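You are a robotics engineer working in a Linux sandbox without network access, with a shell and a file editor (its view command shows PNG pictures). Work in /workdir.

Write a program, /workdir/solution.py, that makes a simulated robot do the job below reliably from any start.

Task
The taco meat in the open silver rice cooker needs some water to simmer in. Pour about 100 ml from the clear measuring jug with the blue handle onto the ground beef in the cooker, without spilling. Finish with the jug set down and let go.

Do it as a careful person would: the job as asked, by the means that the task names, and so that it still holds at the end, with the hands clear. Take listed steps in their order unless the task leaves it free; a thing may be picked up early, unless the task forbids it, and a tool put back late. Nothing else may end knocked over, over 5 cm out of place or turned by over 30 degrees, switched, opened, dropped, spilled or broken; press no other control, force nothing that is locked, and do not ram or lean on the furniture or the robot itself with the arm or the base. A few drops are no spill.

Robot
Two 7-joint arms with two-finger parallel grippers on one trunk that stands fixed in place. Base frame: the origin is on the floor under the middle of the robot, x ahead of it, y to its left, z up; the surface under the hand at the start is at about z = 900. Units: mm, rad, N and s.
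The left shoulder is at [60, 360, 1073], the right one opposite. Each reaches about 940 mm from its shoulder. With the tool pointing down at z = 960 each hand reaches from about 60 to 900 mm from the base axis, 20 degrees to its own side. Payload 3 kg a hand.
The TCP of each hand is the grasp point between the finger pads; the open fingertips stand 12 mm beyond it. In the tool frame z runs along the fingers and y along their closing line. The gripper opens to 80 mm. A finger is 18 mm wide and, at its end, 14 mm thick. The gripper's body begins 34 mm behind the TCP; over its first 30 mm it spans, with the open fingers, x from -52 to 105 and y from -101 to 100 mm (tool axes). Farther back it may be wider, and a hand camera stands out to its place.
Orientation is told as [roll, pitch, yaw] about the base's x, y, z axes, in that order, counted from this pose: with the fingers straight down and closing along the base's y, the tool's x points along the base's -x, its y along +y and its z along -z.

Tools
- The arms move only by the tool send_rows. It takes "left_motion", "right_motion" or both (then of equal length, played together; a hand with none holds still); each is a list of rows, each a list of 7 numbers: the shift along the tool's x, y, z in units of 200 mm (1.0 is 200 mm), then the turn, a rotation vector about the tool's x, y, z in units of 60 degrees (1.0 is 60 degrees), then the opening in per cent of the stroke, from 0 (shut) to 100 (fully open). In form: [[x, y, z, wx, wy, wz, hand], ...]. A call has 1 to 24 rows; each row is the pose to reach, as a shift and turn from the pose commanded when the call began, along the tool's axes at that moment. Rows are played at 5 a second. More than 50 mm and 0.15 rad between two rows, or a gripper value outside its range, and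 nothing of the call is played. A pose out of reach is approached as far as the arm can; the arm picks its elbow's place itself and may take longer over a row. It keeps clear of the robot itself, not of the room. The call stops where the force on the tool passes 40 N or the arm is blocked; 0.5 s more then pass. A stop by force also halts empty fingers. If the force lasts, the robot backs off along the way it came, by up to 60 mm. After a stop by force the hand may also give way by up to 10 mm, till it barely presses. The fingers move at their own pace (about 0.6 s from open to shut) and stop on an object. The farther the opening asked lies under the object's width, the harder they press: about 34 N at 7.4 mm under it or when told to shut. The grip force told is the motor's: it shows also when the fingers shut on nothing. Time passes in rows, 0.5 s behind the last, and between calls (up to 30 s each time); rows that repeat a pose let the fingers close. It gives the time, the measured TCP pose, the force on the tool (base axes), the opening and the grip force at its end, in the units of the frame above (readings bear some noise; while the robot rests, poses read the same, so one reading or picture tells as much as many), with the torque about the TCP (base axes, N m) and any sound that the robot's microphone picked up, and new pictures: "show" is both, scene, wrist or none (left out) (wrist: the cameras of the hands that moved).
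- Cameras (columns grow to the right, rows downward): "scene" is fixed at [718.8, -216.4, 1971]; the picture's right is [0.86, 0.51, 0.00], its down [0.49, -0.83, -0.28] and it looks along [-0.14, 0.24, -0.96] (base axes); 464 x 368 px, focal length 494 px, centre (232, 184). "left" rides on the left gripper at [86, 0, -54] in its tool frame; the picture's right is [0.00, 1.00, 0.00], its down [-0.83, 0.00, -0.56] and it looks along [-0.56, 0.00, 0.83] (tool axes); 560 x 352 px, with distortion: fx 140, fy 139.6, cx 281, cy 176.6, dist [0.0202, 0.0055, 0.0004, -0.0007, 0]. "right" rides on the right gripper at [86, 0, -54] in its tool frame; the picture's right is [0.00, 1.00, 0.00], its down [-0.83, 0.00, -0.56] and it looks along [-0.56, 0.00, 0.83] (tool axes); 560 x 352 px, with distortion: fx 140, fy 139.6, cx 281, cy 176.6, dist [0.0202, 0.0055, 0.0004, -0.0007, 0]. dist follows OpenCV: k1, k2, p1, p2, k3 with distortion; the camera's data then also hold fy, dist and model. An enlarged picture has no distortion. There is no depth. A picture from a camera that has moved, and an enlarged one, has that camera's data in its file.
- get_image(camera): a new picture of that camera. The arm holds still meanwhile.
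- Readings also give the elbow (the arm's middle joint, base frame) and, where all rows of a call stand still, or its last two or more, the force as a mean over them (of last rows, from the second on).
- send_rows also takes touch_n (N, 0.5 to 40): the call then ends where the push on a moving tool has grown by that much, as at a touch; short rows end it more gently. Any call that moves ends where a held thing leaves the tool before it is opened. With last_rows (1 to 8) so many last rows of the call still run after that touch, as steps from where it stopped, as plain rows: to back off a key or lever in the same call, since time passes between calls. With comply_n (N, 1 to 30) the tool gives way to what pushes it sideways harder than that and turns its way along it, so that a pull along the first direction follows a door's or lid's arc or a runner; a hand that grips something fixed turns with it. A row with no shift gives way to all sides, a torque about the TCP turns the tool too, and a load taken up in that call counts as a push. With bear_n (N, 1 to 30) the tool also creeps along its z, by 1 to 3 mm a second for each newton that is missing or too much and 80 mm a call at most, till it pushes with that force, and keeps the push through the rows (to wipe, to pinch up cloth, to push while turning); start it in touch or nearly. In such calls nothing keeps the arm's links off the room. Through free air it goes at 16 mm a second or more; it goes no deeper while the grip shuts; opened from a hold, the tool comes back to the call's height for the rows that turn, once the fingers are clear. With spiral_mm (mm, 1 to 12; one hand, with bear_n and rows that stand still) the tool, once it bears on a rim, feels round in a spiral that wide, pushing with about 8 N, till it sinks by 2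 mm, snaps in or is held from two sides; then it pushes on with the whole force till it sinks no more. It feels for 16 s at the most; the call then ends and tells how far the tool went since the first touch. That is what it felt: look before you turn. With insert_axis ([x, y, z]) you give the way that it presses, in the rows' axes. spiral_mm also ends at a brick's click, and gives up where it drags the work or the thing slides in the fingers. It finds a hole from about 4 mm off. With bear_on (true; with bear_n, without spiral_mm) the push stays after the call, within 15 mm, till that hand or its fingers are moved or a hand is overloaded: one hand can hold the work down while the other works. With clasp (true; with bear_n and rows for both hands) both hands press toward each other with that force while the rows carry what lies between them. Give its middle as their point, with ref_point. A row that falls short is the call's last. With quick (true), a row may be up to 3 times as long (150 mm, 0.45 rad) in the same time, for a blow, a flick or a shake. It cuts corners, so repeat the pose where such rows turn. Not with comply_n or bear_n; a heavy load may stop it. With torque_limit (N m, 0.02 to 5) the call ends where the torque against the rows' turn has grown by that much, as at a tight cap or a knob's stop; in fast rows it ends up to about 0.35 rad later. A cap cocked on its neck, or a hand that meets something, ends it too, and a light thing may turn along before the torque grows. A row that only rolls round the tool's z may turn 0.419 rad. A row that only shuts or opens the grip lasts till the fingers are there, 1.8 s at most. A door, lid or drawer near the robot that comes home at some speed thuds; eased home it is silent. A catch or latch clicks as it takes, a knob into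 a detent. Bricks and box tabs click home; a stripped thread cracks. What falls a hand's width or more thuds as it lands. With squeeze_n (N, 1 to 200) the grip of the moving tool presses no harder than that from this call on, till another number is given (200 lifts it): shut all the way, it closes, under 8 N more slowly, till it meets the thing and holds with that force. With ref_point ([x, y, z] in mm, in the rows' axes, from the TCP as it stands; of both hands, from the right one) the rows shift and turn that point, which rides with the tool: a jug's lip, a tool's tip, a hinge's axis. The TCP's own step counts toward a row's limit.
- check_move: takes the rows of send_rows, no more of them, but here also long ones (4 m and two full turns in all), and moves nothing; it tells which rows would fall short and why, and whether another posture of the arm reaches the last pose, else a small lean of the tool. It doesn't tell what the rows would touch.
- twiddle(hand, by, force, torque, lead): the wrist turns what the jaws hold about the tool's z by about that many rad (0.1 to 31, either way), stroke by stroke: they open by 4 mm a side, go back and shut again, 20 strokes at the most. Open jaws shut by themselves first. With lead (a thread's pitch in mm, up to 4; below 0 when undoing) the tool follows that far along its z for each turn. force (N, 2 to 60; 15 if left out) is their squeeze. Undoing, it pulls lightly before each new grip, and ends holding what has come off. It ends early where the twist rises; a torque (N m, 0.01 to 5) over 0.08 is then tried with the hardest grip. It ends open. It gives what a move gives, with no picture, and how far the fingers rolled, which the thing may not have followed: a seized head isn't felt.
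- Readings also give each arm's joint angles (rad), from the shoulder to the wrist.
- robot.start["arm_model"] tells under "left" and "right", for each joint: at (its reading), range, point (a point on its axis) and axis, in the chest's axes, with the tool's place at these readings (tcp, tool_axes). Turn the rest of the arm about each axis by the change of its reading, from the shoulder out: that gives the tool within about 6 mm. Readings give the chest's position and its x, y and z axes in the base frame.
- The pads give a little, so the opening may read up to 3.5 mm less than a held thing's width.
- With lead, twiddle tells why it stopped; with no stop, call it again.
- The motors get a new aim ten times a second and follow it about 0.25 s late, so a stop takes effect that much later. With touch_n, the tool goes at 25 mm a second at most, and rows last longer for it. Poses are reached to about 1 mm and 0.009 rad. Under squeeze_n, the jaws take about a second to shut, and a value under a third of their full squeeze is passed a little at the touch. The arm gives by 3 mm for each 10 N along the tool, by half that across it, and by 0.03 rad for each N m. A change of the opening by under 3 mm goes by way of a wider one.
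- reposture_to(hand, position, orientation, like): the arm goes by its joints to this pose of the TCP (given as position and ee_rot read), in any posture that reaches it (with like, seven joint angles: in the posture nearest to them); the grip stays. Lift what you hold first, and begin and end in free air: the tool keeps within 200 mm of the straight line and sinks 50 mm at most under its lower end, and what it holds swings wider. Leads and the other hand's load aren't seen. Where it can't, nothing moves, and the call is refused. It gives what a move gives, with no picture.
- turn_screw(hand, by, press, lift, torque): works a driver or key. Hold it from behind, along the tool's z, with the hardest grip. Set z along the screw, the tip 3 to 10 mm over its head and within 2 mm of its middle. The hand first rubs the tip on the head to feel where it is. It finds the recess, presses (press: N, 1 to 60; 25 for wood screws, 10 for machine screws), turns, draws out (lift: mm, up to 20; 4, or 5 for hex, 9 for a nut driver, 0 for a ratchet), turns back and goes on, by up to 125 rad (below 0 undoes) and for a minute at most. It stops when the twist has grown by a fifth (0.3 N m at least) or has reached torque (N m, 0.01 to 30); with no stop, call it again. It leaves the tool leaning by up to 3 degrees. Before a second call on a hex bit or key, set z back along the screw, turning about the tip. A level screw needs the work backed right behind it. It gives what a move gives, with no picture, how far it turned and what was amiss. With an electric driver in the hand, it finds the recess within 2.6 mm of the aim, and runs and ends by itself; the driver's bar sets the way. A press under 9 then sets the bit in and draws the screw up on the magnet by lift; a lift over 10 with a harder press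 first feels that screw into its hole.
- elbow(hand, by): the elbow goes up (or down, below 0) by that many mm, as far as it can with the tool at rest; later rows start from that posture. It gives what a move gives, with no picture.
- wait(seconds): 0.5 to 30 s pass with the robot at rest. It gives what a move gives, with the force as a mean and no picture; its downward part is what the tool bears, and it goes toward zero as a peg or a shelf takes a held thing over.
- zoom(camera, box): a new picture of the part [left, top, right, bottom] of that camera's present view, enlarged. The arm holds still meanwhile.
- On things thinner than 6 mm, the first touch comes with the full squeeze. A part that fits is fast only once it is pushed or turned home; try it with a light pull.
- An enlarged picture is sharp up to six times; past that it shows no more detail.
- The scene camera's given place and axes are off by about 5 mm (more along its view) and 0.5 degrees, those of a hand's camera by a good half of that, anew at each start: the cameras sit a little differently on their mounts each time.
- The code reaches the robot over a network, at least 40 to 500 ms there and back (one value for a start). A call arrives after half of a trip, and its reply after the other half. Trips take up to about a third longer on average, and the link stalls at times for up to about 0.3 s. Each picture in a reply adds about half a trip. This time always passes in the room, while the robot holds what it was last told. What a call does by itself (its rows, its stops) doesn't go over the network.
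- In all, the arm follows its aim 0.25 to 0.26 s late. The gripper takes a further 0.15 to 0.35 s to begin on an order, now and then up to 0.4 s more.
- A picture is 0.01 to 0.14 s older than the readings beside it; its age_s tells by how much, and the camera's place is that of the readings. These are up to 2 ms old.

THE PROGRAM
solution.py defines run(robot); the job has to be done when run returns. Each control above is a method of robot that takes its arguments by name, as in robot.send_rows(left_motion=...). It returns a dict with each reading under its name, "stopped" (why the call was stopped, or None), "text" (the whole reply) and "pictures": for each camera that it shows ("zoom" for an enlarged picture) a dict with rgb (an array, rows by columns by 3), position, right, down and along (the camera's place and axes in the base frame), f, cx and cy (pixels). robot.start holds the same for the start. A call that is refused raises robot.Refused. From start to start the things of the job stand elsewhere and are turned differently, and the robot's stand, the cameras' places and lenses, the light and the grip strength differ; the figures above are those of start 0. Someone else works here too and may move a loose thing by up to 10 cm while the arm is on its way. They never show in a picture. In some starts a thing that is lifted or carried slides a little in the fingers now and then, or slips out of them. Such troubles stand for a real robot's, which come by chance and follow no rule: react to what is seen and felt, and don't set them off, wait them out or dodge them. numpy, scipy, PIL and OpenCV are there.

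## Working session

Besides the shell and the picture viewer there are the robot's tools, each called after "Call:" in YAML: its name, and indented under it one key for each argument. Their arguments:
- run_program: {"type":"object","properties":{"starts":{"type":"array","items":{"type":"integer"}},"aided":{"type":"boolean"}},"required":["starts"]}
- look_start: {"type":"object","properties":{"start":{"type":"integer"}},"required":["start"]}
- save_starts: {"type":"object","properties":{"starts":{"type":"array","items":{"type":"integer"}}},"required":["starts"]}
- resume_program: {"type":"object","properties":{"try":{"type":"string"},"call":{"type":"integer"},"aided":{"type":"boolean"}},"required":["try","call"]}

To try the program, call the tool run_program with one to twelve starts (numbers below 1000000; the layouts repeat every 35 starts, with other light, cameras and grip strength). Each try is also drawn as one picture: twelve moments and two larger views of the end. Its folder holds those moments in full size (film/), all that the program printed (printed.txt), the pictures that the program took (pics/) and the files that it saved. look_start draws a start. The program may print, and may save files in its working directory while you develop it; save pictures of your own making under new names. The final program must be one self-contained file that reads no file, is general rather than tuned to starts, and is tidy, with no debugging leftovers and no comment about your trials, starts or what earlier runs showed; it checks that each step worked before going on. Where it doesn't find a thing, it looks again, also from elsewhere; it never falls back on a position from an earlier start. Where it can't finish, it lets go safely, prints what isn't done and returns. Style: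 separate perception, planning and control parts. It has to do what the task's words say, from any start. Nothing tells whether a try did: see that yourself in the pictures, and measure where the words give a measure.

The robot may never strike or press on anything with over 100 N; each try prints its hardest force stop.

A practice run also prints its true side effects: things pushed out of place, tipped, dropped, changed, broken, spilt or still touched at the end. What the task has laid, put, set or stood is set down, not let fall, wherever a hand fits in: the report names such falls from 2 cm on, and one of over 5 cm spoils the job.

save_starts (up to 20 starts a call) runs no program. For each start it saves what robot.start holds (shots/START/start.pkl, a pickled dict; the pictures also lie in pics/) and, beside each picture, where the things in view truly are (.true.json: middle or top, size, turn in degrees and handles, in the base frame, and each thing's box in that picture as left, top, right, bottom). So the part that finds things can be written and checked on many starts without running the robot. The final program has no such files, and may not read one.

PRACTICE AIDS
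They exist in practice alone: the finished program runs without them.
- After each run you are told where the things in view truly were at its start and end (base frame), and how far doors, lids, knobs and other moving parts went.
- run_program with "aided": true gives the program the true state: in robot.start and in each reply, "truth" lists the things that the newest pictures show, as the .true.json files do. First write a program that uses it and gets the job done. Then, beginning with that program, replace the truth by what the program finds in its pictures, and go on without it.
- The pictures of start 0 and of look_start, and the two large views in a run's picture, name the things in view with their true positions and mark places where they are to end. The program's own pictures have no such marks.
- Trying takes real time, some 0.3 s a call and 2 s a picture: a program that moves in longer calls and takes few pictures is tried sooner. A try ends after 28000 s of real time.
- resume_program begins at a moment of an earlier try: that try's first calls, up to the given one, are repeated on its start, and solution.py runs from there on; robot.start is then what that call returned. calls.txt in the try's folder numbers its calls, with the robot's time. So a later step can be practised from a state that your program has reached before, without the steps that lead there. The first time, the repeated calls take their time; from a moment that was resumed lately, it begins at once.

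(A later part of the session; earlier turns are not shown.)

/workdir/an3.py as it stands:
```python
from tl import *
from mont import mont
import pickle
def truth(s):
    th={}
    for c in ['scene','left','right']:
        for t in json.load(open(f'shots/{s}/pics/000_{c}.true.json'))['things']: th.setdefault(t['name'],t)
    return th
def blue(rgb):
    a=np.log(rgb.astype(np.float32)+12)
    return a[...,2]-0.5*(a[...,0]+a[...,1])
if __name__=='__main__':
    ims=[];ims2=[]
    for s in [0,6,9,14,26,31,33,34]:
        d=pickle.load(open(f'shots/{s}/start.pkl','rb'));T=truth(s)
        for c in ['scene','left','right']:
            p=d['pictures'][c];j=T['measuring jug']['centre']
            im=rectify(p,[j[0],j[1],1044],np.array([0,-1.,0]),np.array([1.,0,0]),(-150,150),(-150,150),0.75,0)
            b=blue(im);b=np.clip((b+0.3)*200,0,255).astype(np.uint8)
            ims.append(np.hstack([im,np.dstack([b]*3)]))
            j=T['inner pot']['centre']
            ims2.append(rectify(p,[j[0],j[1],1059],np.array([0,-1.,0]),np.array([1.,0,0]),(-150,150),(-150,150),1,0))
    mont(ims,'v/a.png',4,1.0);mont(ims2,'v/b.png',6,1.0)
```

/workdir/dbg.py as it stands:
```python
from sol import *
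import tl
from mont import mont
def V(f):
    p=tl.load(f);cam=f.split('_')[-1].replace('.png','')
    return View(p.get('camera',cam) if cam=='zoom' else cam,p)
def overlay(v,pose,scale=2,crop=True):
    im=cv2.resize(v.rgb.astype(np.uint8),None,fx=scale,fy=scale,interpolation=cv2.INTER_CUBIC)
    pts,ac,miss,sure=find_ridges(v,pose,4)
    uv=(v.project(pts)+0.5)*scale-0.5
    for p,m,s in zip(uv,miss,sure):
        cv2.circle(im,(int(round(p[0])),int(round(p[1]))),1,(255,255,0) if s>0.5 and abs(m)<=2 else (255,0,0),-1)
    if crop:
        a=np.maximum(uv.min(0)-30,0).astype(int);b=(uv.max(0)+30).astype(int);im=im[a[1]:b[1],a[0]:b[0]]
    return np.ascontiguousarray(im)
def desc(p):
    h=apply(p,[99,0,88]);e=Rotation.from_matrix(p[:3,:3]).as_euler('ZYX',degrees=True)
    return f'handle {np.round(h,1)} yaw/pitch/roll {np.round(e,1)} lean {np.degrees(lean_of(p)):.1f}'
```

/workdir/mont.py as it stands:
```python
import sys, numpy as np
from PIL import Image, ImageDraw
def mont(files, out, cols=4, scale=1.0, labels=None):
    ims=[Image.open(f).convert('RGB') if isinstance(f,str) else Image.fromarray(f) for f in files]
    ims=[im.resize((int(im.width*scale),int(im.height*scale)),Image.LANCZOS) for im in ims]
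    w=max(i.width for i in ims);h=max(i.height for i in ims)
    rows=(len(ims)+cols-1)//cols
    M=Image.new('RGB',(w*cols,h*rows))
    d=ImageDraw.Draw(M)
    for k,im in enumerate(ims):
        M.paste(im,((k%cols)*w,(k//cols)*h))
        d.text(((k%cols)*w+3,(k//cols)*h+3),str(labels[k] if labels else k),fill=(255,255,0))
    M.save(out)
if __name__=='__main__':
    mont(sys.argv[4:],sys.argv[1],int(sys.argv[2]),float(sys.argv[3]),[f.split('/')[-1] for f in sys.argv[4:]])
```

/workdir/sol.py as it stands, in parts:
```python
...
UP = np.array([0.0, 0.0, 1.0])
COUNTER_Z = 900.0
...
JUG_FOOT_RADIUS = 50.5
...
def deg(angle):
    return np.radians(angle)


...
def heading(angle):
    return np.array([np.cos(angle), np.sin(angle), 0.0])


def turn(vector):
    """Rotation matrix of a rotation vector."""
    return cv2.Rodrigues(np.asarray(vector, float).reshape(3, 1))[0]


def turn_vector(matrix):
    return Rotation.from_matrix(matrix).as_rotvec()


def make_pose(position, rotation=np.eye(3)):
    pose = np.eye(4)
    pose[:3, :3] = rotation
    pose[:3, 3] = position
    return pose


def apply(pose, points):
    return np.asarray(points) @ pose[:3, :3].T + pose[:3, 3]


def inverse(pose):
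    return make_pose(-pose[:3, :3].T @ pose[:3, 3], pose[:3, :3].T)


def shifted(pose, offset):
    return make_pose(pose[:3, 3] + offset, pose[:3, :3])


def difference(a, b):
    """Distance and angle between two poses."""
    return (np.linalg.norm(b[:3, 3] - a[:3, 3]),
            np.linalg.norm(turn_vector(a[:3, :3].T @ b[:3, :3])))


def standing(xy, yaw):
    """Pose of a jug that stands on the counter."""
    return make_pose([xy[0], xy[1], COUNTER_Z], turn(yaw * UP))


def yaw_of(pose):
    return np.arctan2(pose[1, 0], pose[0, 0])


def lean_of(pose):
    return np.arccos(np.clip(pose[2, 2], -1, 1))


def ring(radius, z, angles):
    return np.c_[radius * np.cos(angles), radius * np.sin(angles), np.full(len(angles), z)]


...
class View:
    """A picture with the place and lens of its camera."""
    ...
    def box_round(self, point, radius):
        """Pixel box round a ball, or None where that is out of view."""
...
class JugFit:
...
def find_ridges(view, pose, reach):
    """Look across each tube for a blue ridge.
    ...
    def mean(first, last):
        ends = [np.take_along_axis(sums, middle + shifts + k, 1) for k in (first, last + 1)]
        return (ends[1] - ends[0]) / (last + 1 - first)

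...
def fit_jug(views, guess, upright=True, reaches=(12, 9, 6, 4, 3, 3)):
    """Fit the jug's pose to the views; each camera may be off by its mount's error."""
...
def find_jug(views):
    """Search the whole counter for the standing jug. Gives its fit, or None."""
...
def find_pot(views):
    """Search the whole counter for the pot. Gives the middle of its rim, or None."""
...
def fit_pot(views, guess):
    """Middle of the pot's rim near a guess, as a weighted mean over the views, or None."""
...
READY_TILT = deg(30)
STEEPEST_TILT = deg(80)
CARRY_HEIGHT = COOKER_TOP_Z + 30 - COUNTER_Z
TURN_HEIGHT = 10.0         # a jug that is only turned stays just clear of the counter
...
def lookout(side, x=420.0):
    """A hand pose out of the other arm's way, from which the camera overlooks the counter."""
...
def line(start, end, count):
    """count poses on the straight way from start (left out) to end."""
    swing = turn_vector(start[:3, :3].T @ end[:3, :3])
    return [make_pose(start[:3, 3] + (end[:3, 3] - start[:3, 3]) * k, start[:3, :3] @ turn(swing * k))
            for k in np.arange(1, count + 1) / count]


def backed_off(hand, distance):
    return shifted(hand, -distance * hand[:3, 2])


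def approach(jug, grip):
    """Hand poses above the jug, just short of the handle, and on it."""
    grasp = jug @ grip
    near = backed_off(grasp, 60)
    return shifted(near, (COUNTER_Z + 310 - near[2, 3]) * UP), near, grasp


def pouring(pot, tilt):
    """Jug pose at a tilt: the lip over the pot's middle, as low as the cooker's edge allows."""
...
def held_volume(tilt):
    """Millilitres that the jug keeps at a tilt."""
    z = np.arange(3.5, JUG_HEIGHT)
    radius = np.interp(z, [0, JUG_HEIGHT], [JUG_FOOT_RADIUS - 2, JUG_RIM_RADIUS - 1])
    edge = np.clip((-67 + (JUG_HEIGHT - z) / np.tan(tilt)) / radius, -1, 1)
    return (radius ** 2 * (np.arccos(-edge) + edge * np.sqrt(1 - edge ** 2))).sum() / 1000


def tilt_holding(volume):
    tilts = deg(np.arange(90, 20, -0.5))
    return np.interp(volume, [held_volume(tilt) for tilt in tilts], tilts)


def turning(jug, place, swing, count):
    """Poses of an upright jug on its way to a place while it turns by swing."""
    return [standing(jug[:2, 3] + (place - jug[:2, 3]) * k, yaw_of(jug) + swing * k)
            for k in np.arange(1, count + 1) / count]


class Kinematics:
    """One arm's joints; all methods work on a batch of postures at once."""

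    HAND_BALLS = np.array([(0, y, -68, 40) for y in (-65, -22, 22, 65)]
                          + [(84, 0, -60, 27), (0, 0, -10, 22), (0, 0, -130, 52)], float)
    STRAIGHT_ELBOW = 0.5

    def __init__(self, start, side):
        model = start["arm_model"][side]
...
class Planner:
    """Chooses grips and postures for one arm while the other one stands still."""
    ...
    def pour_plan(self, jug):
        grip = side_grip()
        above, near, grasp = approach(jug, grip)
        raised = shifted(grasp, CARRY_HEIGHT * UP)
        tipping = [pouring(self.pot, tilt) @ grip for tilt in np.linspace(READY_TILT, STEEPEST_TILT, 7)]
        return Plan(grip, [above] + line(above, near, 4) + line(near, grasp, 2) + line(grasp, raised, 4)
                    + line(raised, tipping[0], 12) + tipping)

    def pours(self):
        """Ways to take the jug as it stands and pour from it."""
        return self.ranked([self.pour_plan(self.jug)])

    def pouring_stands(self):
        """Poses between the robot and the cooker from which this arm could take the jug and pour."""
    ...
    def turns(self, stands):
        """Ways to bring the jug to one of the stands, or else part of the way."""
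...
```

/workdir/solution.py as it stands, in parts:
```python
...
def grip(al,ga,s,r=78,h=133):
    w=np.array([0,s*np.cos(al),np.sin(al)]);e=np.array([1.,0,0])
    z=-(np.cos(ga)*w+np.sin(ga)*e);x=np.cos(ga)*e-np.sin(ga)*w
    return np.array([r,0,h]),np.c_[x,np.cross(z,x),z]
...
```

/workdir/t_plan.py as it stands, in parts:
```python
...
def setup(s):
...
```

```bash
cd /workdir; python - <<'E'
s=open('src/c_planning.py').read()
s=s.replace("STEEPEST_TILT = deg(80)\n","PLANNED_TILT = deg(74)\n").replace("READY_TILT, STEEPEST_TILT, 7","READY_TILT, PLANNED_TILT, 7")
s=s.replace('''class Kinematics:''','''def landing(hand, jug):
    """Hand poses that bring a held jug's lowest edge down to the counter and right it about that edge.

    The hand turns along only a little: a jug that leans far hangs loose in the fingers.
    """
    foot = apply(jug, ring(JUG_FOOT_RADIUS, 0, deg(np.arange(0, 360, 5))))
    edge = foot[foot[:, 2].argmin()]
    landed = np.r_[edge[:2], COUNTER_Z + 4]
    axis = np.cross(jug[:3, 2], UP)
    axis /= max(np.linalg.norm(axis), 1e-9)
    lean = lean_of(jug)
    return [make_pose(landed + turn(k * lean * axis) @ (hand[:3, 3] - edge),
                      turn(k * min(lean, deg(12)) * axis) @ hand[:3, :3])
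            for k in np.linspace(0, 1, 2 + int(lean / deg(8)))]


class Kinematics:''')
open('src/c_planning.py','w').write(s)
E
cat > src/d_control.py <<'E'

# ======================================================================================
# Control
# ======================================================================================

TARGET_ML = 100.0
NEWTON_PER_ML = 0.00981
EMPTY_JUG_N = 1.55
STEEPEST_TILT = deg(88)
APPROACH_OPENING = 48      # per cent
TOOL_DOWN = np.diag([-1.0, 1.0, -1.0])


class Setback(Exception):
    """A step went wrong; it can be tried again from the lookouts."""


class Failure(Exception):
    """The job can't be finished."""


class Arm:
    """One arm: its readings, and moves that raise Setback unless they arrive."""

    def __init__(self, robot, side):
        self.robot = robot
        self.side = side
        self.kinematics = Kinematics(robot.start, side)
        self.read(robot.start)
        self.aim = self.pose
        self.opening = 100
        self.lookout_joints = self.joints

    def read(self, reply):
        rotation = Rotation.from_euler("xyz", reply[f"{self.side}_ee_rot"]).as_matrix() @ TOOL_DOWN
        self.pose = make_pose(reply[f"{self.side}_position"], rotation)
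        self.joints = np.array(reply[f"{self.side}_joint angles"], float)
        self.gap = reply[f"{self.side}_finger_gap"]

    def confirm(self, reply, goal):
        self.read(reply)
        distance, angle = difference(self.pose, goal)
        arrived = not reply["stopped"] and distance < 7 and angle < 0.06
        self.aim = goal if arrived else self.pose
        if not arrived:
            raise Setback(f"the {self.side} arm: {reply['stopped'] or 'a move fell short'}")

    def play(self, poses, **options):
        for first in range(0, len(poses), 24):
            batch = poses[first:first + 24]
            steps = [inverse(self.aim) @ pose for pose in batch]
            rows = [np.r_[step[:3, 3] / 200, turn_vector(step[:3, :3]) / deg(60), self.opening].tolist()
                    for step in steps]
            self.confirm(self.robot.send_rows(**{f"{self.side}_motion": rows}, **options), batch[-1])

    def move(self, goals, step=35.0, swing=0.1, **options):
        """Go straight from goal to goal, by at most step and swing a row."""
        poses = []
        for start, end in zip([self.aim] + goals, goals):
            distance, angle = difference(start, end)
            poses += line(start, end, int(max(distance / step, angle / swing)) + 1)
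        self.play(poses, **options)

    def reposture(self, goal, joints):
        angles = Rotation.from_matrix(goal[:3, :3] @ TOOL_DOWN).as_euler("xyz")
        self.confirm(self.robot.reposture_to(hand=self.side, position=goal[:3, 3].tolist(),
                                             orientation=angles.tolist(), like=joints.tolist()), goal)

    def set_opening(self, opening):
        self.opening = opening
        self.play([self.aim] * 3)

    def load(self, seconds):
        """Mean downward force on the resting tool."""
        reply = self.robot.wait(seconds=seconds)
        self.read(reply)
        return -reply[f"{self.side}_mean force"][2]

    def balls(self):
        centres, radii = self.kinematics.balls(self.joints[None])
        return centres[0], radii


class Cameras:
    """Takes pictures; remembers each camera's last full view, to aim enlargements by."""

    def __init__(self, robot):
        self.robot = robot
        self.last = {}

    def look(self, camera):
        self.last[camera] = View(camera, self.robot.get_image(camera=camera)["pictures"][camera])
        return self.last[camera]

    def look_all(self):
        return [self.look(camera) for camera in ("scene", "left", "right")]

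    def close_ups(self, cameras, point, radius):
        """Enlarged views of a ball, from cameras that have not moved since their last full view."""
        boxes = {camera: self.last[camera].box_round(point, radius) for camera in cameras}
        return [View(camera, self.robot.zoom(camera=camera, box=box)["pictures"]["zoom"])
                for camera, box in boxes.items() if box]


class Job:
    def __init__(self, robot):
        self.robot = robot
        self.left, self.right = Arm(robot, "left"), Arm(robot, "right")
        self.cameras = Cameras(robot)
        self.pot = None             # middle of the pot's rim
        self.jug = None             # where the jug stands, or is to be stood down
        self.worker = None          # the arm that is away from its lookout
        self.planned_grip = None    # hand pose in the jug's frame, as planned
        self.grip = None            # the same as last seen, while the jug is held
        self.full_weight = None
        self.poured = 0.0
        self.pour_done = False

    def other(self, arm):
        return self.right if arm is self.left else self.left

    # ---- Looking ----

    def survey(self):
        """Find the pot and the jug, from other lookouts if need be."""
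        for x in (420, 340, 500, 420):
            for arm in (self.left, self.right):
                if difference(arm.aim, lookout(arm.side, x))[0] > 5:
                    arm.move([lookout(arm.side, x)])
                    arm.lookout_joints = arm.joints
            views = self.cameras.look_all()
            pot, jug = find_pot(views), find_jug(views)
            if pot is not None and jug:
                self.pot, self.jug = pot, jug.pose
                return
        raise Failure("the pot was not found" if pot is None else "the jug was not found standing")

    def jug_views(self, arm, pose):
        watchers = [self.other(arm).side, "scene"]
        return [self.cameras.look(arm.side)] + self.cameras.close_ups(watchers, apply(pose, [20, 0, 75]), 140)

    def check_jug(self, arm):
        """Measure the standing jug again from close by."""
        fit = fit_jug(self.jug_views(arm, self.jug), self.jug)
        distance, angle = difference(fit.pose, self.jug)
        trace("check_jug", fit, distance, angle)
        if fit.rim < 0.6 or not fit.good or distance > 15 or angle > deg(10):
            raise Setback("the jug is not where it was seen")
        self.jug = fit.pose

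    def check_pot(self):
        pot = fit_pot(self.cameras.close_ups(["right", "scene"], self.pot, 140), self.pot)
        if pot is None:
            pot = find_pot([self.cameras.look("right"), self.cameras.look("scene")])
        if pot is None:
            raise Setback("the pot is not to be seen")
        trace("pot", pot)
        self.pot = pot

    def see_grip(self):
        """Measure how the jug lies in the hand. Tells whether it was seen."""
        arm = self.worker
        expected = arm.pose @ inverse(self.grip)
        views = self.jug_views(arm, expected)
        best = fit_jug(views, expected, upright=False)
        if best.rim < 0.7 or not best.good:
            guesses = [make_pose(arm.pose[:3, 3], expected[:3, :3] @ turn(deg([roll, pitch, yaw])))
                       @ make_pose(-self.grip[:3, 3])
                       for roll in (-12, 0, 12) for pitch in (-30, -15, 0, 15) for yaw in (-15, 0, 15)]
            rough = max((fit_jug(views, guess, False, (16, 12, 8)) for guess in guesses),
                        key=lambda fit: fit.score)
            best = max(best, fit_jug(views, rough.pose, upright=False), key=lambda fit: fit.score)
        seen = best.rim > 0.5 and best.good
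        if seen:
            self.grip = inverse(best.pose) @ arm.pose
        trace("see_grip", best, self.planned_grip, self.grip, arm)
        return seen

    def check_grip(self):
        if self.worker.gap < 6:
            raise Setback("the jug has left the fingers")
        if not self.see_grip():
            raise Setback("the held jug is not to be seen")
        distance, angle = difference(self.grip, self.planned_grip)
        if distance > 25 or angle > deg(22):
            raise Setback("the jug has slid in the fingers")

    # ---- Taking the jug and putting it back ----

    def planner(self, arm):
        return Planner(arm.kinematics, arm.joints, self.other(arm).balls(), self.pot, self.jug)

    def go_above(self, arm, plans):
        """Bring the hand above the jug for the first of the plans that the robot accepts."""
        for plan in plans[:6]:
            try:
                self.worker = arm
                arm.reposture(plan.path[0], plan.joints)
                return plan
            except self.robot.Refused as refusal:
                self.worker = None
                print(f"Refused: {refusal}")
        raise Failure("no way to the jug was accepted")

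    def take(self, arm, grip):
        """From above the jug: go to its handle, shut the fingers on it and lift it just clear."""
        self.check_jug(arm)
        arm.opening = APPROACH_OPENING
        arm.move([approach(self.jug, grip)[1]], step=20, touch_n=None)
        self.check_jug(arm)
        arm.aim = arm.pose
        arm.move(list(approach(self.jug, grip)[1:]), step=10, touch_n=6)
        self.planned_grip = self.grip = grip
        arm.set_opening(0)
        trace("shut", arm)
        if not 8 < arm.gap < 22:
            raise Setback("the fingers missed the handle")
        arm.move([shifted(arm.aim, TURN_HEIGHT * UP)], step=3)
        if arm.load(1.5) < 0.8:
            raise Setback("the jug did not come along")

    def stand_down(self):
        """Lower the held jug till the counter bears it."""
        arm = self.worker
        self.see_grip()
        poses = landing(arm.pose, arm.pose @ inverse(self.grip))
        if arm.pose[2, 3] > poses[0][2, 3] + 20:
            arm.move([shifted(poses[0], 15 * UP)], step=15)
        arm.move(poses, step=4, swing=0.03)
        for _ in range(30):
            load = arm.load(1.0)
            trace("feel", load, arm)
            if load < 0.5:
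                return
            arm.move([shifted(arm.aim, -1.2 * UP)])
        raise Setback("the counter was not felt under the jug")

    def carry_back(self):
        """Bring the held jug, by way of the carrying height, over the place where it stood."""
        arm = self.worker
        home = self.jug @ self.planned_grip
        if arm.aim[2, 3] < home[2, 3] + 40:
            return
        if np.linalg.norm(arm.aim[:2, 3] - home[:2, 3]) > 30:
            self.tip_back()
            arm.move([shifted(home, (CARRY_HEIGHT + 15) * UP)], step=15, swing=0.05)
        arm.move([shifted(home, 70 * UP)], step=15, swing=0.05)

    def leave(self):
        """Stand a held jug down, let go, and take the working arm back to its lookout."""
        arm = self.worker
        if arm is None:
            return
        if self.grip is not None and (arm.load(1.5) > 0.8 or arm.gap > 6):
            self.carry_back()
            self.stand_down()
        arm.set_opening(APPROACH_OPENING)
        self.grip = None
        clear = backed_off(arm.aim, 70) if arm.aim[2, 3] < COUNTER_Z + 200 else arm.aim
        arm.move([clear], step=12)
        arm.move([shifted(clear, max(0, COUNTER_Z + 330 - clear[2, 3]) * UP)])
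        arm.reposture(lookout(arm.side), arm.lookout_joints)
        self.worker = None

    def turn_jug(self):
        """Turn and shift the jug so that the left hand can take it from the side."""
        stands = self.planner(self.left).pouring_stands()[:6]
        arms = (self.left, self.right) if self.jug[1, 3] > -40 else (self.right, self.left)
        for arm in arms:
            plans = self.planner(arm).turns(stands)
            if plans:
                break
        else:
            raise Failure("neither arm can turn the jug to where it could be poured from")
        plan = self.go_above(arm, plans)
        trace("turn", arm, plan)
        self.take(arm, plan.grip)
        arm.move([shifted(pose @ plan.grip, TURN_HEIGHT * UP)
                  for pose in turning(self.jug, plan.place, plan.swing, 12)], step=15, swing=0.08)
        self.jug = standing(plan.place, yaw_of(self.jug) + plan.swing)

    # ---- Pouring ----

    def tilt(self):
        return lean_of(self.worker.aim @ inverse(self.grip))

    def tip_to(self, tilt, swing=0.03):
        count = int(abs(tilt - self.tilt()) / swing) + 1
        tilts = np.linspace(self.tilt(), tilt, count + 1)[1:]
        self.worker.move([pouring(self.pot, angle) @ self.grip for angle in tilts], step=15, swing=0.1)

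    def tip_back(self):
        if self.tilt() > READY_TILT + deg(3):
            self.tip_to(READY_TILT, swing=0.06)

    def weigh(self, seconds):
        """Millilitres gone from the jug; ends early if that is plainly more than the target."""
        loads = []
        for _ in range(int(seconds / 3)):
            loads.append(self.left.load(3))
            latest = (self.full_weight - loads[-1]) / NEWTON_PER_ML
            if self.left.gap < 6:
                raise Setback("the jug has left the fingers")
            if latest > TARGET_ML + 40 and self.tilt() > READY_TILT + deg(3):
                return latest
        trace("weigh", (self.full_weight - np.array(loads)) / NEWTON_PER_ML)
        return (self.full_weight - np.mean(loads)) / NEWTON_PER_ML

    def pour_in_steps(self, volume):
        """Tip the jug step by step, each smaller, till the target has run out.

        volume is the first guess at what the jug held when full; the weights correct it.
        """
        for step in range(12):
            goal = min(TARGET_ML, (self.poured + TARGET_ML) / 2 + 8)
            tilt = tilt_holding(volume - goal)
            if tilt > STEEPEST_TILT:
                raise Failure("the jug holds too little water")
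            self.tip_to(tilt)
            self.check_grip()
            trace("tilt", np.degrees(tilt), np.degrees(self.tilt()), goal, volume)
            if self.weigh(6) > TARGET_ML + 20:
                break
            self.poured = max(0.0, self.weigh(15))
            latest = self.poured + held_volume(self.tilt())
            volume = latest if step == 0 or self.poured < 40 else 0.35 * volume + 0.65 * latest
            if volume - held_volume(self.tilt()) > TARGET_ML - 5:
                break
        return volume

    def pour(self, plans):
        arm = self.left
        plan = self.go_above(arm, plans)
        trace("pour", arm, plan)
        self.take(arm, plan.grip)
        arm.move([shifted(arm.aim, 25 * UP)], step=5)
        self.check_grip()
        self.check_pot()
        raised = shifted(self.jug, CARRY_HEIGHT * UP)
        arm.move([raised @ self.grip], step=15, swing=0.05)
        self.check_grip()
        arm.move([pouring(self.pot, READY_TILT) @ self.grip], step=15, swing=0.05)
        if self.full_weight is None:
            arm.load(1.0)
            self.full_weight = arm.load(30)
        else:
            self.poured = self.weigh(24)
        trace("full", self.full_weight)
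        volume = (self.full_weight - EMPTY_JUG_N) / NEWTON_PER_ML
        for _ in range(4):
            if self.poured > TARGET_ML - 10:
                self.pour_done = True
                return
            self.check_pot()
            self.check_grip()
            volume = self.pour_in_steps(volume)
            self.tip_back()
            self.poured = self.weigh(27)
            trace("poured", self.poured)
        raise Setback("too little water has run out")

    # ---- The whole job ----

    def do(self):
        for _ in range(12):
            try:
                self.leave()
                self.survey()
                trace("survey", self.jug, self.pot)
                if self.pour_done:
                    return
                plans = self.planner(self.left).pours()
                if plans:
                    self.pour(plans)
                else:
                    self.turn_jug()
            except Setback as setback:
                print(f"Setback: {setback}")
        raise Failure("too many setbacks")


def run(robot):
    job = Job(robot)
    trace("start", job)
    try:
        job.do()
        print(f"Done: about {job.poured:.0f} ml poured by weight; the jug stands on the counter.")
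    except (Failure, robot.Refused) as failure:
        print(f"Not done: {failure}. About {job.poured:.0f} ml poured.")
        try:
            job.leave()
        except (Setback, robot.Refused) as setback:
            print(f"The jug could not be put back properly: {setback}")
E
sed -i 's/, step=20, touch_n=None)/, step=20)/' src/d_control.py
cat > src/z_trace.py <<'E'


_J = {}
def _d(p):
    e = Rotation.from_matrix(p[:3, :3]).as_euler('ZYX', degrees=True)
    return f'[{np.round(p[:3,3],1)} h{np.round(apply(p,[99,0,88]),1)} ypr {np.round(e,1)}]'
def _truth():
    rep = _J.get('rep')
    for t in (rep or []):
        if t['name'] == 'measuring jug':
            return f" TRUE h{t['handles'][0]} yaw {t['yaw']} tilt {t['tilt']} z {t['foot_top_z']}"
    return ''
def trace(tag, *args):
    np.set_printoptions(precision=2, suppress=True, linewidth=250)
    if tag == 'start':
        job = args[0]; robot = job.robot
        class Spy:
            Refused = robot.Refused; start = robot.start
            def __getattr__(self, name):
                f = getattr(robot, name)
                def g(**kw):
                    rep = f(**kw); _J['t'] = rep.get('t'); _J['n'] = _J.get('n', 0) + 1
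                    if rep.get('truth') and any(t['name'] == 'measuring jug' for t in rep['truth']): _J['rep'] = rep['truth']
                    if rep['stopped']: print('   STOP', _J['n'], rep['stopped'])
                    if name == 'reposture_to' or 'sound' in rep.get('text', '') or 'thud' in rep.get('text', ''): print('   TEXT', name, ' | '.join(l for l in rep['text'].splitlines() if not l.startswith(('left_', 'right_', 'chest', 't:', 'truth')))[:200])
                    return rep
                return g
        job.robot = job.left.robot = job.right.robot = job.cameras.robot = Spy()
        return
    out = []
    if tag == 'see_grip':
        fit, pg, g, arm = args
        rel = pg @ inverse(g)
        args = (fit, 'TCP-in-jug', g[:3, 3], 'inhand ypr', Rotation.from_matrix(rel[:3, :3]).as_euler('ZYX', degrees=True), 'gap', arm.gap)
    for a in args:
        if isinstance(a, JugFit): out.append(f'{_d(a.pose)} rim {a.rim:.2f} hd {a.handle:.2f}')
        elif isinstance(a, Arm): out.append(f'{a.side} p{a.pose[:3,3]} q{a.joints} gap {a.gap}')
        elif isinstance(a, Plan): out.append(f'plan q{a.joints} place {a.place} swing {np.degrees(a.swing):.0f} cam {a.grip[0,0]:.0f}')
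        elif isinstance(a, np.ndarray) and a.shape == (4, 4): out.append(_d(a))
        elif isinstance(a, float): out.append(f'{a:.2f}')
        else: out.append(str(a))
    print(f"#{_J.get('n')} t{_J.get('t')} {tag}", *out, _truth() if tag in ('see_grip', 'check_jug', 'survey') else '')
E
cat > build.sh <<'E'
cat src/a_head.py src/b_perception.py src/c_planning.py src/d_control.py src/z_trace.py > sol.py
cp sol.py solution.py
E
sh build.sh; python -c "import sol"
```

```text
(no output)
```

Call:
run_program:
  starts: [0]
  aided: true

```text
start 0: the program ran to its end; ended at 382 s after 193 calls; force stops 0; side effects: none; picture: runs/010_start0/film.png
truly, at the start (base frame, mm): measuring jug middle [491.0, 126.0, 973.0], turned 70.0 degrees; inner pot middle [775.0, 18.0, 998.0], turned -125.0 degrees; lid release button middle [685.0, 80.0, 1028.0], slid to -0.0 (shut 0.0, open 4.0); orange air fryer heat dial middle [874.0, 258.0, 1167.0], turned to 0.0 degrees (shut 0.0, open 240.0)
truly, at the end (base frame, mm): measuring jug middle [480.0, 119.0, 973.0], turned 148.0 degrees; inner pot middle [775.0, 18.0, 998.0], turned -125.0 degrees; black air fryer plug middle [540.0, -588.0, 1062.0], turned 180.0 degrees
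truly, parts that move: lid release button slides from 0 (shut) to 4 (open) mm: -0 at the start, -0 to -0 on the way, -0 at the end; orange air fryer heat dial turns from 0 (shut) to 240 (open) degrees: 0 at the start, 0 to 0 on the way, 0 at the end; orange air fryer timer dial turns from 0 (shut) to 240 (open) degrees: 0 at the start, 0 to 0 on the way, 0 at the end; rice cooker lid turns from 0 (shut) to 91 (open) degrees: 91 at the start, 91 to 91 on the way, 91 at the end; cook button slides from 0 (shut) to 2 (open) mm: -0 at the start, -0 to -0 on the way, -0 at the end; warm button slides from 0 (shut) to 2 (open) mm: -0 at the start, -0 to -0 on the way, -0 at the end
.21] inhand ypr [ 2.28 -6.08 -7.92] gap 13.30  TRUE h[741.0, 163.0, 1249.0] yaw 101.0 tilt 62 z [1067.0, 1284.0]
#116 tNone tilt 61.83 61.97 58.00 307.85 
#118 t189.1 weigh [41.79 55.05] 
#123 t207.7 weigh [54.03 60.14 55.05 63.2  61.16] 
#127 tNone see_grip [[ 734.   194.4 1121.7] h[ 741.2  161.8 1249.8] ypr [103.2 -63.   -0.3]] rim 1.00 hd 0.59 TCP-in-jug [ 71.13  -1.82 127.88] inhand ypr [ 2.42 -5.71 -8.3 ] gap 13.40  TRUE h[743.0, 163.0, 1243.0] yaw 103.0 tilt 63 z [1062.0, 1276.0]
#127 tNone tilt 63.42 63.07 87.36 305.84 
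#129 t217.1 weigh [75.43 84.61] 
#134 t235.8 weigh [87.67 75.43 98.88 83.59 83.59] 
#138 tNone see_grip [[ 733.1  195.  1123.2] h[ 741.4  161.3 1251.1] ypr [102.8 -63.6   0.3]] rim 1.00 hd 0.59 TCP-in-jug [ 71.32  -1.38 128.26] inhand ypr [ 2.31 -5.6  -8.41] gap 13.30  TRUE h[743.0, 163.0, 1244.0] yaw 103.0 tilt 64 z [1063.0, 1277.0]
#138 tNone tilt 63.90 63.78 100.00 309.21 
#140 t245.2 weigh [ 98.88 109.07] 
#145 t263.8 weigh [ 88.69  78.49  96.84 102.96  95.82] 
#149 tNone see_grip [[ 733.   194.1 1123.8] h[ 741.5  160.5 1251.7] ypr [102.2 -63.5   0.8]] rim 1.00 hd 0.59 TCP-in-jug [ 70.54  -1.43 128.69] inhand ypr [ 2.09 -5.26 -8.44] gap 13.30  TRUE h[743.0, 162.0, 1245.0] yaw 102.0 tilt 64 z [1063.0, 1277.0]
#149 tNone tilt 64.08 63.71 100.00 305.87 
#151 t273.2 weigh [106.01  91.74] 
#156 t291.8 weigh [101.94  99.9   98.88  76.45  91.74] 
#160 tNone see_grip [[ 734.4  194.9 1124.3] h[ 742.1  160.5 1252. ] ypr [102.5 -63.8   0.1]] rim 0.98 hd 0.59 TCP-in-jug [ 70.87  -1.63 128.65] inhand ypr [ 1.92 -5.19 -8.89] gap 13.30  TRUE h[743.0, 162.0, 1245.0] yaw 102.0 tilt 64 z [1064.0, 1277.0]
#160 tNone tilt 64.05 63.95 100.00 306.37 
#162 t301.3 weigh [78.49 93.78] 
#167 t319.9 weigh [ 97.86  76.45 102.96  95.82 106.01] 
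#177 t356.5 weigh [104.99 111.11  84.61  80.53  85.63  79.51  99.9   82.57  86.65] 
#177 t356.5 poured 90.61 
#183 tNone see_grip [[498.  110.  976.7] h[ 408.1  147.7 1066.4] ypr [148.9  -1.7  -9.2]] rim 1.00 hd 0.57 TCP-in-jug [ 71.58   1.67 127.58] inhand ypr [-1.68 -1.32 -9.72] gap 12.20  TRUE h[412.0, 146.0, 1061.0] yaw 148.0 tilt 9 z [961.0, 1127.0]
#186 t373.8 feel 0.04 left p[ 435.6  146.3 1033.4] q[-0.22 -0.56  1.05  2.71 -1.13  0.77  0.9 ] gap 12.2 
   TEXT reposture_to 
#193 tNone survey [[498.1 112.7 900. ] h[413.5 164.3 988. ] ypr [148.6  -0.   -0. ]] [ 771.29   16.66 1059.  ]  TRUE h[416.0, 159.0, 988.0] yaw 148.0 tilt 0 z [900.0, 1045.0]
Done: about 91 ml poured by weight; the jug stands on the counter.
```

```bash
cd /workdir; cut -c1-260 runs/010_start0/printed.txt | head -32
```

```text
#5 tNone survey [[481.6 108.5 900. ] h[515.  201.7 988. ] ypr [70.3  0.   0. ]] [ 771.37   16.76 1059.  ]  TRUE h[517.0, 197.0, 988.0] yaw 70.0 tilt 0 z [900.0, 1045.0]
   TEXT reposture_to 
#6 t8.9 turn left p[ 506.4  176.9 1210.1] q[ 0.25 -0.25  0.12  1.99  0.03  1.4  -1.55] gap 79.9 plan q[ 0.23 -0.25  0.14  1.99  0.03  1.4  -1.56] place [495.37  86.76] swing 80 cam 1 
#9 tNone check_jug [[480.9 108.5 900. ] h[514.6 201.6 988. ] ypr [70.1 -0.   0. ]] rim 0.97 hd 0.80 0.67 0.00  TRUE h[517.0, 197.0, 988.0] yaw 70.0 tilt 0 z [900.0, 1045.0]
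#13 tNone check_jug [[480.7 107.9 900. ] h[514.5 201.  988. ] ypr [70.1 -0.   0. ]] rim 0.99 hd 0.82 0.61 0.00  TRUE h[517.0, 197.0, 988.0] yaw 70.0 tilt 0 z [900.0, 1045.0]
#15 t18.1 shut left p[ 505.7  176.9 1028.7] q[ 0.26 -0.14  0.13  2.35  0.02  0.94 -1.55] gap 12.2 
#22 tNone see_grip [[482.2  90.9 910.3] h[ 403.7  137.5 1006.3] ypr [149.7  -4.8   0.4]] rim 0.88 hd 0.78 TCP-in-jug [ 71.25  -0.64 122.78] inhand ypr [ 0.52 -4.91  0.16] gap 12.10  TRUE h[408.0, 136.0, 999.0] yaw 149.0 tilt 5 z [898.0, 1057.0]
#24 t34.1 feel -5.60 left p[ 420.9  126.7 1028.4] q[ 0.21 -0.37  0.36  2.58  0.17  0.83 -0.1 ] gap 12.1 
   TEXT reposture_to 
#31 tNone survey [[483.3  93.4 900. ] h[398.9 145.2 988. ] ypr [148.5  -0.    0. ]] [ 771.64   16.65 1059.  ]  TRUE h[401.0, 139.0, 988.0] yaw 149.0 tilt 0 z [900.0, 1045.0]
   TEXT reposture_to 
#32 t47.8 pour left p[ 366.1  105.4 1209.4] q[ 0.91 -0.54  0.26  2.54 -1.21  1.49  0.56] gap 37.9 plan q[ 0.94 -0.53  0.24  2.54 -1.22  1.5   0.57] place None swing 0 cam 1 
#35 tNone check_jug [[483.6  91.5 900. ] h[398.8 142.6 988. ] ypr [148.9  -0.   -0. ]] rim 1.00 hd 1.00 1.89 0.01  TRUE h[401.0, 139.0, 988.0] yaw 149.0 tilt 0 z [900.0, 1045.0]
#39 tNone check_jug [[483.8  90.6 900. ] h[398.9 141.5 988. ] ypr [149.1  -0.   -0. ]] rim 0.97 hd 1.00 1.01 0.00  TRUE h[401.0, 139.0, 988.0] yaw 149.0 tilt 0 z [900.0, 1045.0]
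#41 t57.5 shut left p[ 417.9  129.4 1033. ] q[ 0.76 -0.19  0.25  2.67 -1.42  1.33  1.03] gap 15.2 
Setback: the jug did not come along
#47 tNone see_grip [[475.1  97.8 906. ] h[ 397.9  146.  1002.3] ypr [146.3  -5.   -1.8]] rim 0.97 hd 0.57 TCP-in-jug [ 77.02   1.37 129.91] inhand ypr [-2.88 -5.33 -1.95] gap 14.30  TRUE h[399.0, 144.0, 1000.0] yaw 146.0 tilt 5 z [898.0, 1060.0]
#49 t68.2 feel -0.97 left p[ 410.5  139.1 1033.9] q[ 0.76 -0.24  0.26  2.71 -1.44  1.32  1.12] gap 14.2 
   TEXT reposture_to 
#56 tNone survey [[472.  101.5 900. ] h[390.6 157.8 988. ] ypr [145.4  -0.   -0. ]] [ 771.51   16.53 1059.  ]  TRUE h[393.0, 152.0, 988.0] yaw 145.0 tilt 0 z [900.0, 1045.0]
   TEXT reposture_to 
#57 t80.3 turn left p[ 412.1  142.1 1209.2] q[ 0.45 -0.46  0.08  2.18  0.04  1.42 -0.09] gap 37.9 plan q[ 0.46 -0.46  0.07  2.18  0.03  1.42 -0.08] place [495.51  86.53] swing 5 cam 1 
#60 tNone check_jug [[471. 100. 900.] h[389.5 156.3 988. ] ypr [145.4  -0.    0. ]] rim 0.97 hd 1.00 1.81 0.00  TRUE h[393.0, 152.0, 988.0] yaw 145.0 tilt 0 z [900.0, 1045.0]
#64 tNone check_jug [[470.9  99.3 900. ] h[389.1 155.2 988. ] ypr [145.7  -0.    0. ]] rim 0.97 hd 1.00 0.66 0.01  TRUE h[393.0, 152.0, 988.0] yaw 145.0 tilt 0 z [900.0, 1045.0]
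#66 t89.7 shut left p[ 410.7  140.3 1031.4] q[ 0.45 -0.36  0.11  2.56  0.05  0.94 -0.08] gap 12.0 
#73 tNone see_grip [[488.4  88.9 909.3] h[ 407.2  134.6 1003.4] ypr [150.7  -3.6   0.1]] rim 0.88 hd 0.84 TCP-in-jug [ 73.14  -0.69 125.22] inhand ypr [ 0.61 -3.76  0.1 ] gap 12.10  TRUE h[411.0, 133.0, 996.0] yaw 150.0 tilt 3 z [899.0, 1054.0]
#75 t103.1 feel -5.71 left p[ 426.4  123.7 1031.1] q[ 0.44 -0.32  0.14  2.54  0.05  0.85  0.01] gap 12.0 
   TEXT reposture_to 
#82 tNone survey [[493.1  89.4 900. ] h[407.5 139.3 988. ] ypr [149.8  -0.    0. ]] [ 771.46   16.69 1059.  ]  TRUE h[410.0, 133.0, 988.0] yaw 150.0 tilt 0 z [900.0, 1045.0]
   TEXT reposture_to 
#83 t115.8 pour left p[ 375.7   99.  1210. ] q[ 0.28 -0.69  0.74  2.53 -0.99  1.19  0.44] gap 38.2 plan q[ 0.28 -0.68  0.74  2.53 -0.99  1.19  0.44] place None swing 0 cam 1 
#86 tNone check_jug [[493.9  88.  900. ] h[407.8 137.  988. ] ypr [150.4  -0.   -0. ]] rim 1.00 hd 1.00 1.63 0.01  TRUE h[410.0, 133.0, 988.0] yaw 150.0 tilt 0 z [900.0, 1045.0]
```

View /workdir/runs/010_start0/film.png

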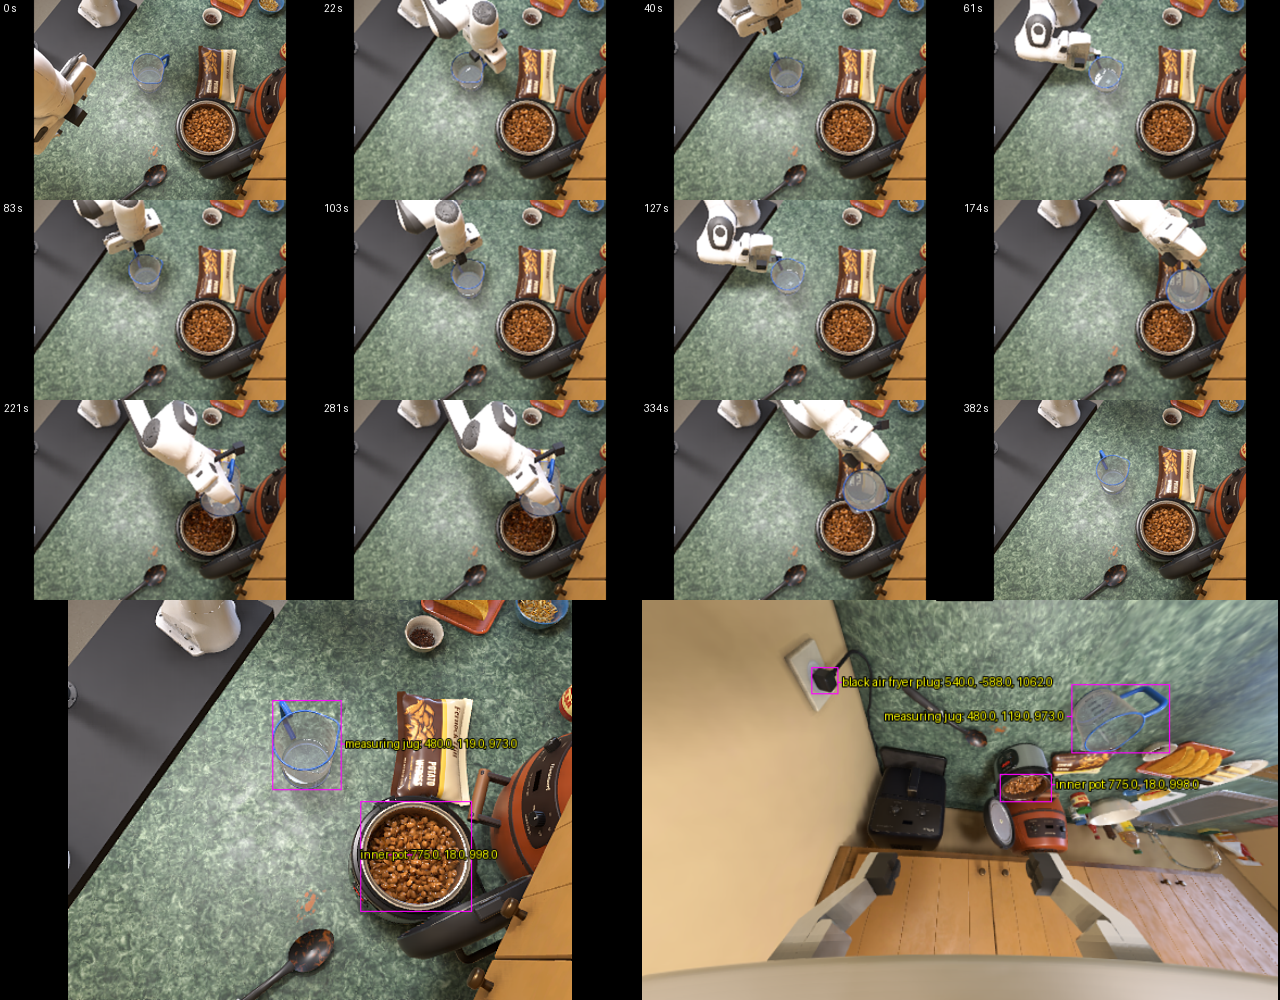

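```bash
cd /workdir; cat > t_map.py <<'E'
from t_plan import *
import sol
for s in (0,6,7,27):
    jug,pot,K,Q,P=setup(s);print('pot',pot)
    for x in (pot[0]-276,pot[0]-326,pot[0]-376):
      for y in (-80,-30,20,70,120):
        row=''
        for yaw in range(120,220,10):
            p=P('left',standing((x,y),deg(yaw)));v=0
            for k,(m,c) in enumerate([(0.12,8),(0.24,16),(0.36,24)]):
                sol.JOINT_MARGIN,sol.CLEARANCE=m,c
                if p.pours(): v=k+1
                else: break
            row+=str(v) if v else '.'
        print(f'({x:.0f},{y})',row,end='   ')
      print()
E
time python t_map.py; sed -n 33,48p runs/010_start0/printed.txt | cut -c1-250
```

```text
pot [ 775.   18. 1059.]
(499,-80) 33333.....   (499,-30) 3333332...   (499,20) 223333333.   (499,70) 1123333332   (499,120) ..12333333   
(449,-80) 3.........   (449,-30) 2....1....   (449,20) 1....133..   (449,70) .....13333   (449,120) .....13333   
(399,-80) ..........   (399,-30) ..........   (399,20) .......1..   (399,70) .......332   (399,120) .......333   
pot [ 775.   68. 1059.]
(499,-80) 33333.....   (499,-30) 3333332...   (499,20) 223333333.   (499,70) 1123333332   (499,120) ..12333333   
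(449,-80) 2.........   (449,-30) 2....1....   (449,20) 1....133..   (449,70) .....13333   (449,120) .....13333   
(399,-80) ..........   (399,-30) ..........   (399,20) .......1..   (399,70) .......332   (399,120) .......333   
pot [ 875.  -32. 1059.]
(599,-80) 222222....   (599,-30) 2222222...   (599,20) 22222222..   (599,70) 222222222.   (599,120) 2222222222   
(549,-80) 222222....   (549,-30) 2222222...   (549,20) 222222221.   (549,70) 2222222222   (549,120) 1122222222   
(499,-80) 22222.....   (499,-30) 2222222...   (499,20) 22222222..   (499,70) 1122222222   (499,120) ..12222222   
pot [ 875.   68. 1059.]
(599,-80) 333333....   (599,-30) 33333331..   (599,20) 33333333..   (599,70) 333333333.   (599,120) 2233333333   
(549,-80) 333333....   (549,-30) 3333333...   (549,20) 333333332.   (549,70) 2233333331   (549,120) 1123333333   
(499,-80) 33333.....   (499,-30) 3333332...   (499,20) 22333333..   (499,70) 1123333332   (499,120) ..12333333   
#90 tNone check_jug [[494.3  86.9 900. ] h[408.2 135.7 988. ] ypr [150.5  -0.   -0. ]] rim 0.97 hd 1.00 1.23 0.00  TRUE h[410.0, 133.0, 988.0] yaw 150.0 tilt 0 z [900.0, 1045.0]
#92 t125.5 shut left p[ 427.1  125.5 1033.8] q[-0.04 -0.29  1.01  2.63 -1.31  1.16  0.98] gap 15.8 
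#98 tNone see_grip [[474.2 102.  934.1] h[ 401.3  143.8 1036.5] ypr [147.4  -9.   -2.6]] rim 0.97 hd 0.51 TCP-in-jug [ 73.47  -1.46 125.15] inhand ypr [-3.12 -8.84 -3.06] gap 14.40  TRUE h[405.0, 142.0, 1029.0] yaw 147.0 tilt 9 z [915.0, 1089.0]
#100 tNone pot [ 772.75   18.68 1059.  ] 
#104 tNone see_grip [[ 498.2   96.  1091.4] h[ 409.7  139.  1180.1] ypr [152.   -0.4  -2.4]] rim 0.95 hd 0.54 TCP-in-jug [ 74.79  -0.34 125.62] inhand ypr [-1.63 -9.04 -5.94] gap 14.00  TRUE h[413.0, 137.0, 1173.0] yaw 151.0 tilt 2 z [1083.0, 1233.0]
#107 t174.1 full 4.57 
#109 tNone pot [ 772.75   18.74 1059.  ] 
#112 tNone see_grip [[ 751.1  163.1 1108.2] h[ 729.4  207.1 1231.2] ypr [109.1 -26.9  -4. ]] rim 0.95 hd 0.68 TCP-in-jug [ 74.73   0.23 132.98] inhand ypr [ 3.03 -5.84 -8.04] gap 13.30  TRUE h[730.0, 205.0, 1231.0] yaw 108.0 tilt 28 z [1077.0, 1288.0
#116 tNone see_grip [[ 731.9  190.8 1127. ] h[ 740.7  161.8 1256. ] ypr [101.2 -61.5   2. ]] rim 1.00 hd 0.57 TCP-in-jug [ 71.15  -1.62 128.21] inhand ypr [ 2.28 -6.08 -7.92] gap 13.30  TRUE h[741.0, 163.0, 1249.0] yaw 101.0 tilt 62 z [1067.0, 1284.0
#116 tNone tilt 61.83 61.97 58.00 307.85 
#118 t189.1 weigh [41.79 55.05] 
#123 t207.7 weigh [54.03 60.14 55.05 63.2  61.16] 
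#127 tNone see_grip [[ 734.   194.4 1121.7] h[ 741.2  161.8 1249.8] ypr [103.2 -63.   -0.3]] rim 1.00 hd 0.59 TCP-in-jug [ 71.13  -1.82 127.88] inhand ypr [ 2.42 -5.71 -8.3 ] gap 13.40  TRUE h[743.0, 163.0, 1243.0] yaw 103.0 tilt 63 z [1062.0, 1276.0
#127 tNone tilt 63.42 63.07 87.36 305.84 
#129 t217.1 weigh [75.43 84.61] 
#134 t235.8 weigh [87.67 75.43 98.88 83.59 83.59] 
real	0m56.632s
user	0m56.481s
sys	0m0.080s
```

```bash
cd /workdir; ls runs/010_start0/pics/*.png | head -40 | xargs -n1 basename | tr '\n' ' '; cat >> dbg.py <<'E'
import glob,json,os
def load_run(run):
    out=[];cams={}
    for f in sorted(glob.glob(f'runs/{run}/pics/*.png')):
        p=tl.load(f);name=os.path.basename(f)[:-4];cam=name.split('_')[1]
        if cam!='zoom': cams[cam]=p['position']
        else: cam=min(cams,key=lambda c:np.linalg.norm(cams[c]-p['position']))
        v=View(cam,p);v.name=name;out.append(v)
    return out
E
python - <<'E'
from dbg import *
import sol
np.set_printoptions(precision=2,suppress=True,linewidth=200)
vs=load_run('010_start0')
y=deg(70);g=standing(np.array([517,197])-99*heading(y)[:2],y)
ims=[]
for v in vs[3:14]:
    f=fit_jug([v],g);f2=fit_jug([v],f.pose,False);f2=fit_jug([v],f2.pose,False,(3,3,3,3))
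    pts,ac,miss,sure=find_ridges(v,f2.pose,4)
    print(v.name,v.camera,'up',(f.pose[:3,3]-g[:3,3]),'free',f2.pose[:3,3]-g[:3,3],'lean',np.degrees(lean_of(f2.pose)).round(1),'range err %',(100*(f2.pose[:3,3]-g[:3,3])@(g[:3,3]-v.origin)/np.sum((g[:3,3]-v.origin)**2)).round(2))
    if 'zoom' in v.name or len(ims)<6: ims.append(overlay(v,f2.pose,2 if 'zoom' in v.name else 4))
mont(ims[2:8],'v/a.png',3,0.9)
E
```

```text
000_left.png 000_right.png 000_scene.png 003_scene.png 004_left.png 005_right.png 007_left.png 009_zoom.png 010_zoom.png 012_left.png 013_zoom.png 014_zoom.png 024_left.png 025_zoom.png 026_zoom.png 035_scene.png 036_left.png 037_right.png 040_left.png 041_zoom.png 042_zoom.png 044_left.png 045_zoom.png 046_zoom.png 054_left.png 055_zoom.png 056_zoom.png 065_scene.png 066_left.png 067_right.png 069_left.png 070_zoom.png 071_zoom.png 074_left.png 075_zoom.png 076_zoom.png 085_left.png 086_zoom.png 087_zoom.png 096_scene.png 003_scene scene up [-3.95 -2.86  0.  ] free [-3.74 -4.41  5.67] lean 0.6 range err % -0.51
004_left left up [ 2.13  2.49 -0.  ] free [ 4.88 -1.32 -8.06] lean 0.2 range err % 1.43
005_right right up [-3.35  8.79  0.  ] free [-5.13  3.26  4.47] lean 0.1 range err % -0.32
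007_left left up [-0.47  1.79 -0.  ] free [ 0.26  1.28 -3.91] lean 0.9 range err % 0.76
009_zoom right up [-3.77  8.    0.  ] free [-5.02  4.83  5.58] lean 0.5 range err % -0.29
010_zoom scene up [-2.86 -3.37  0.  ] free [-2.5  -4.08  5.81] lean 0.5 range err % -0.53
012_left left up [-1.23  0.76 -0.  ] free [-0.55 -0.88 -4.1 ] lean 0.6 range err % 1.34
013_zoom right up [-3.86  7.92  0.  ] free [-4.99  4.81  5.62] lean 0.4 range err % -0.29
014_zoom scene up [-3.06 -3.2   0.  ] free [-2.9  -3.98  4.81] lean 0.5 range err % -0.44
024_left left up [  7.01 -17.59   0.  ] free [  2.63 -15.32  10.78] lean 0.4 range err % -1.35
025_zoom right up [13.28 -9.98  0.  ] free [ -3.29 -12.98  11.3 ] lean 4.9 range err % -2.38
```

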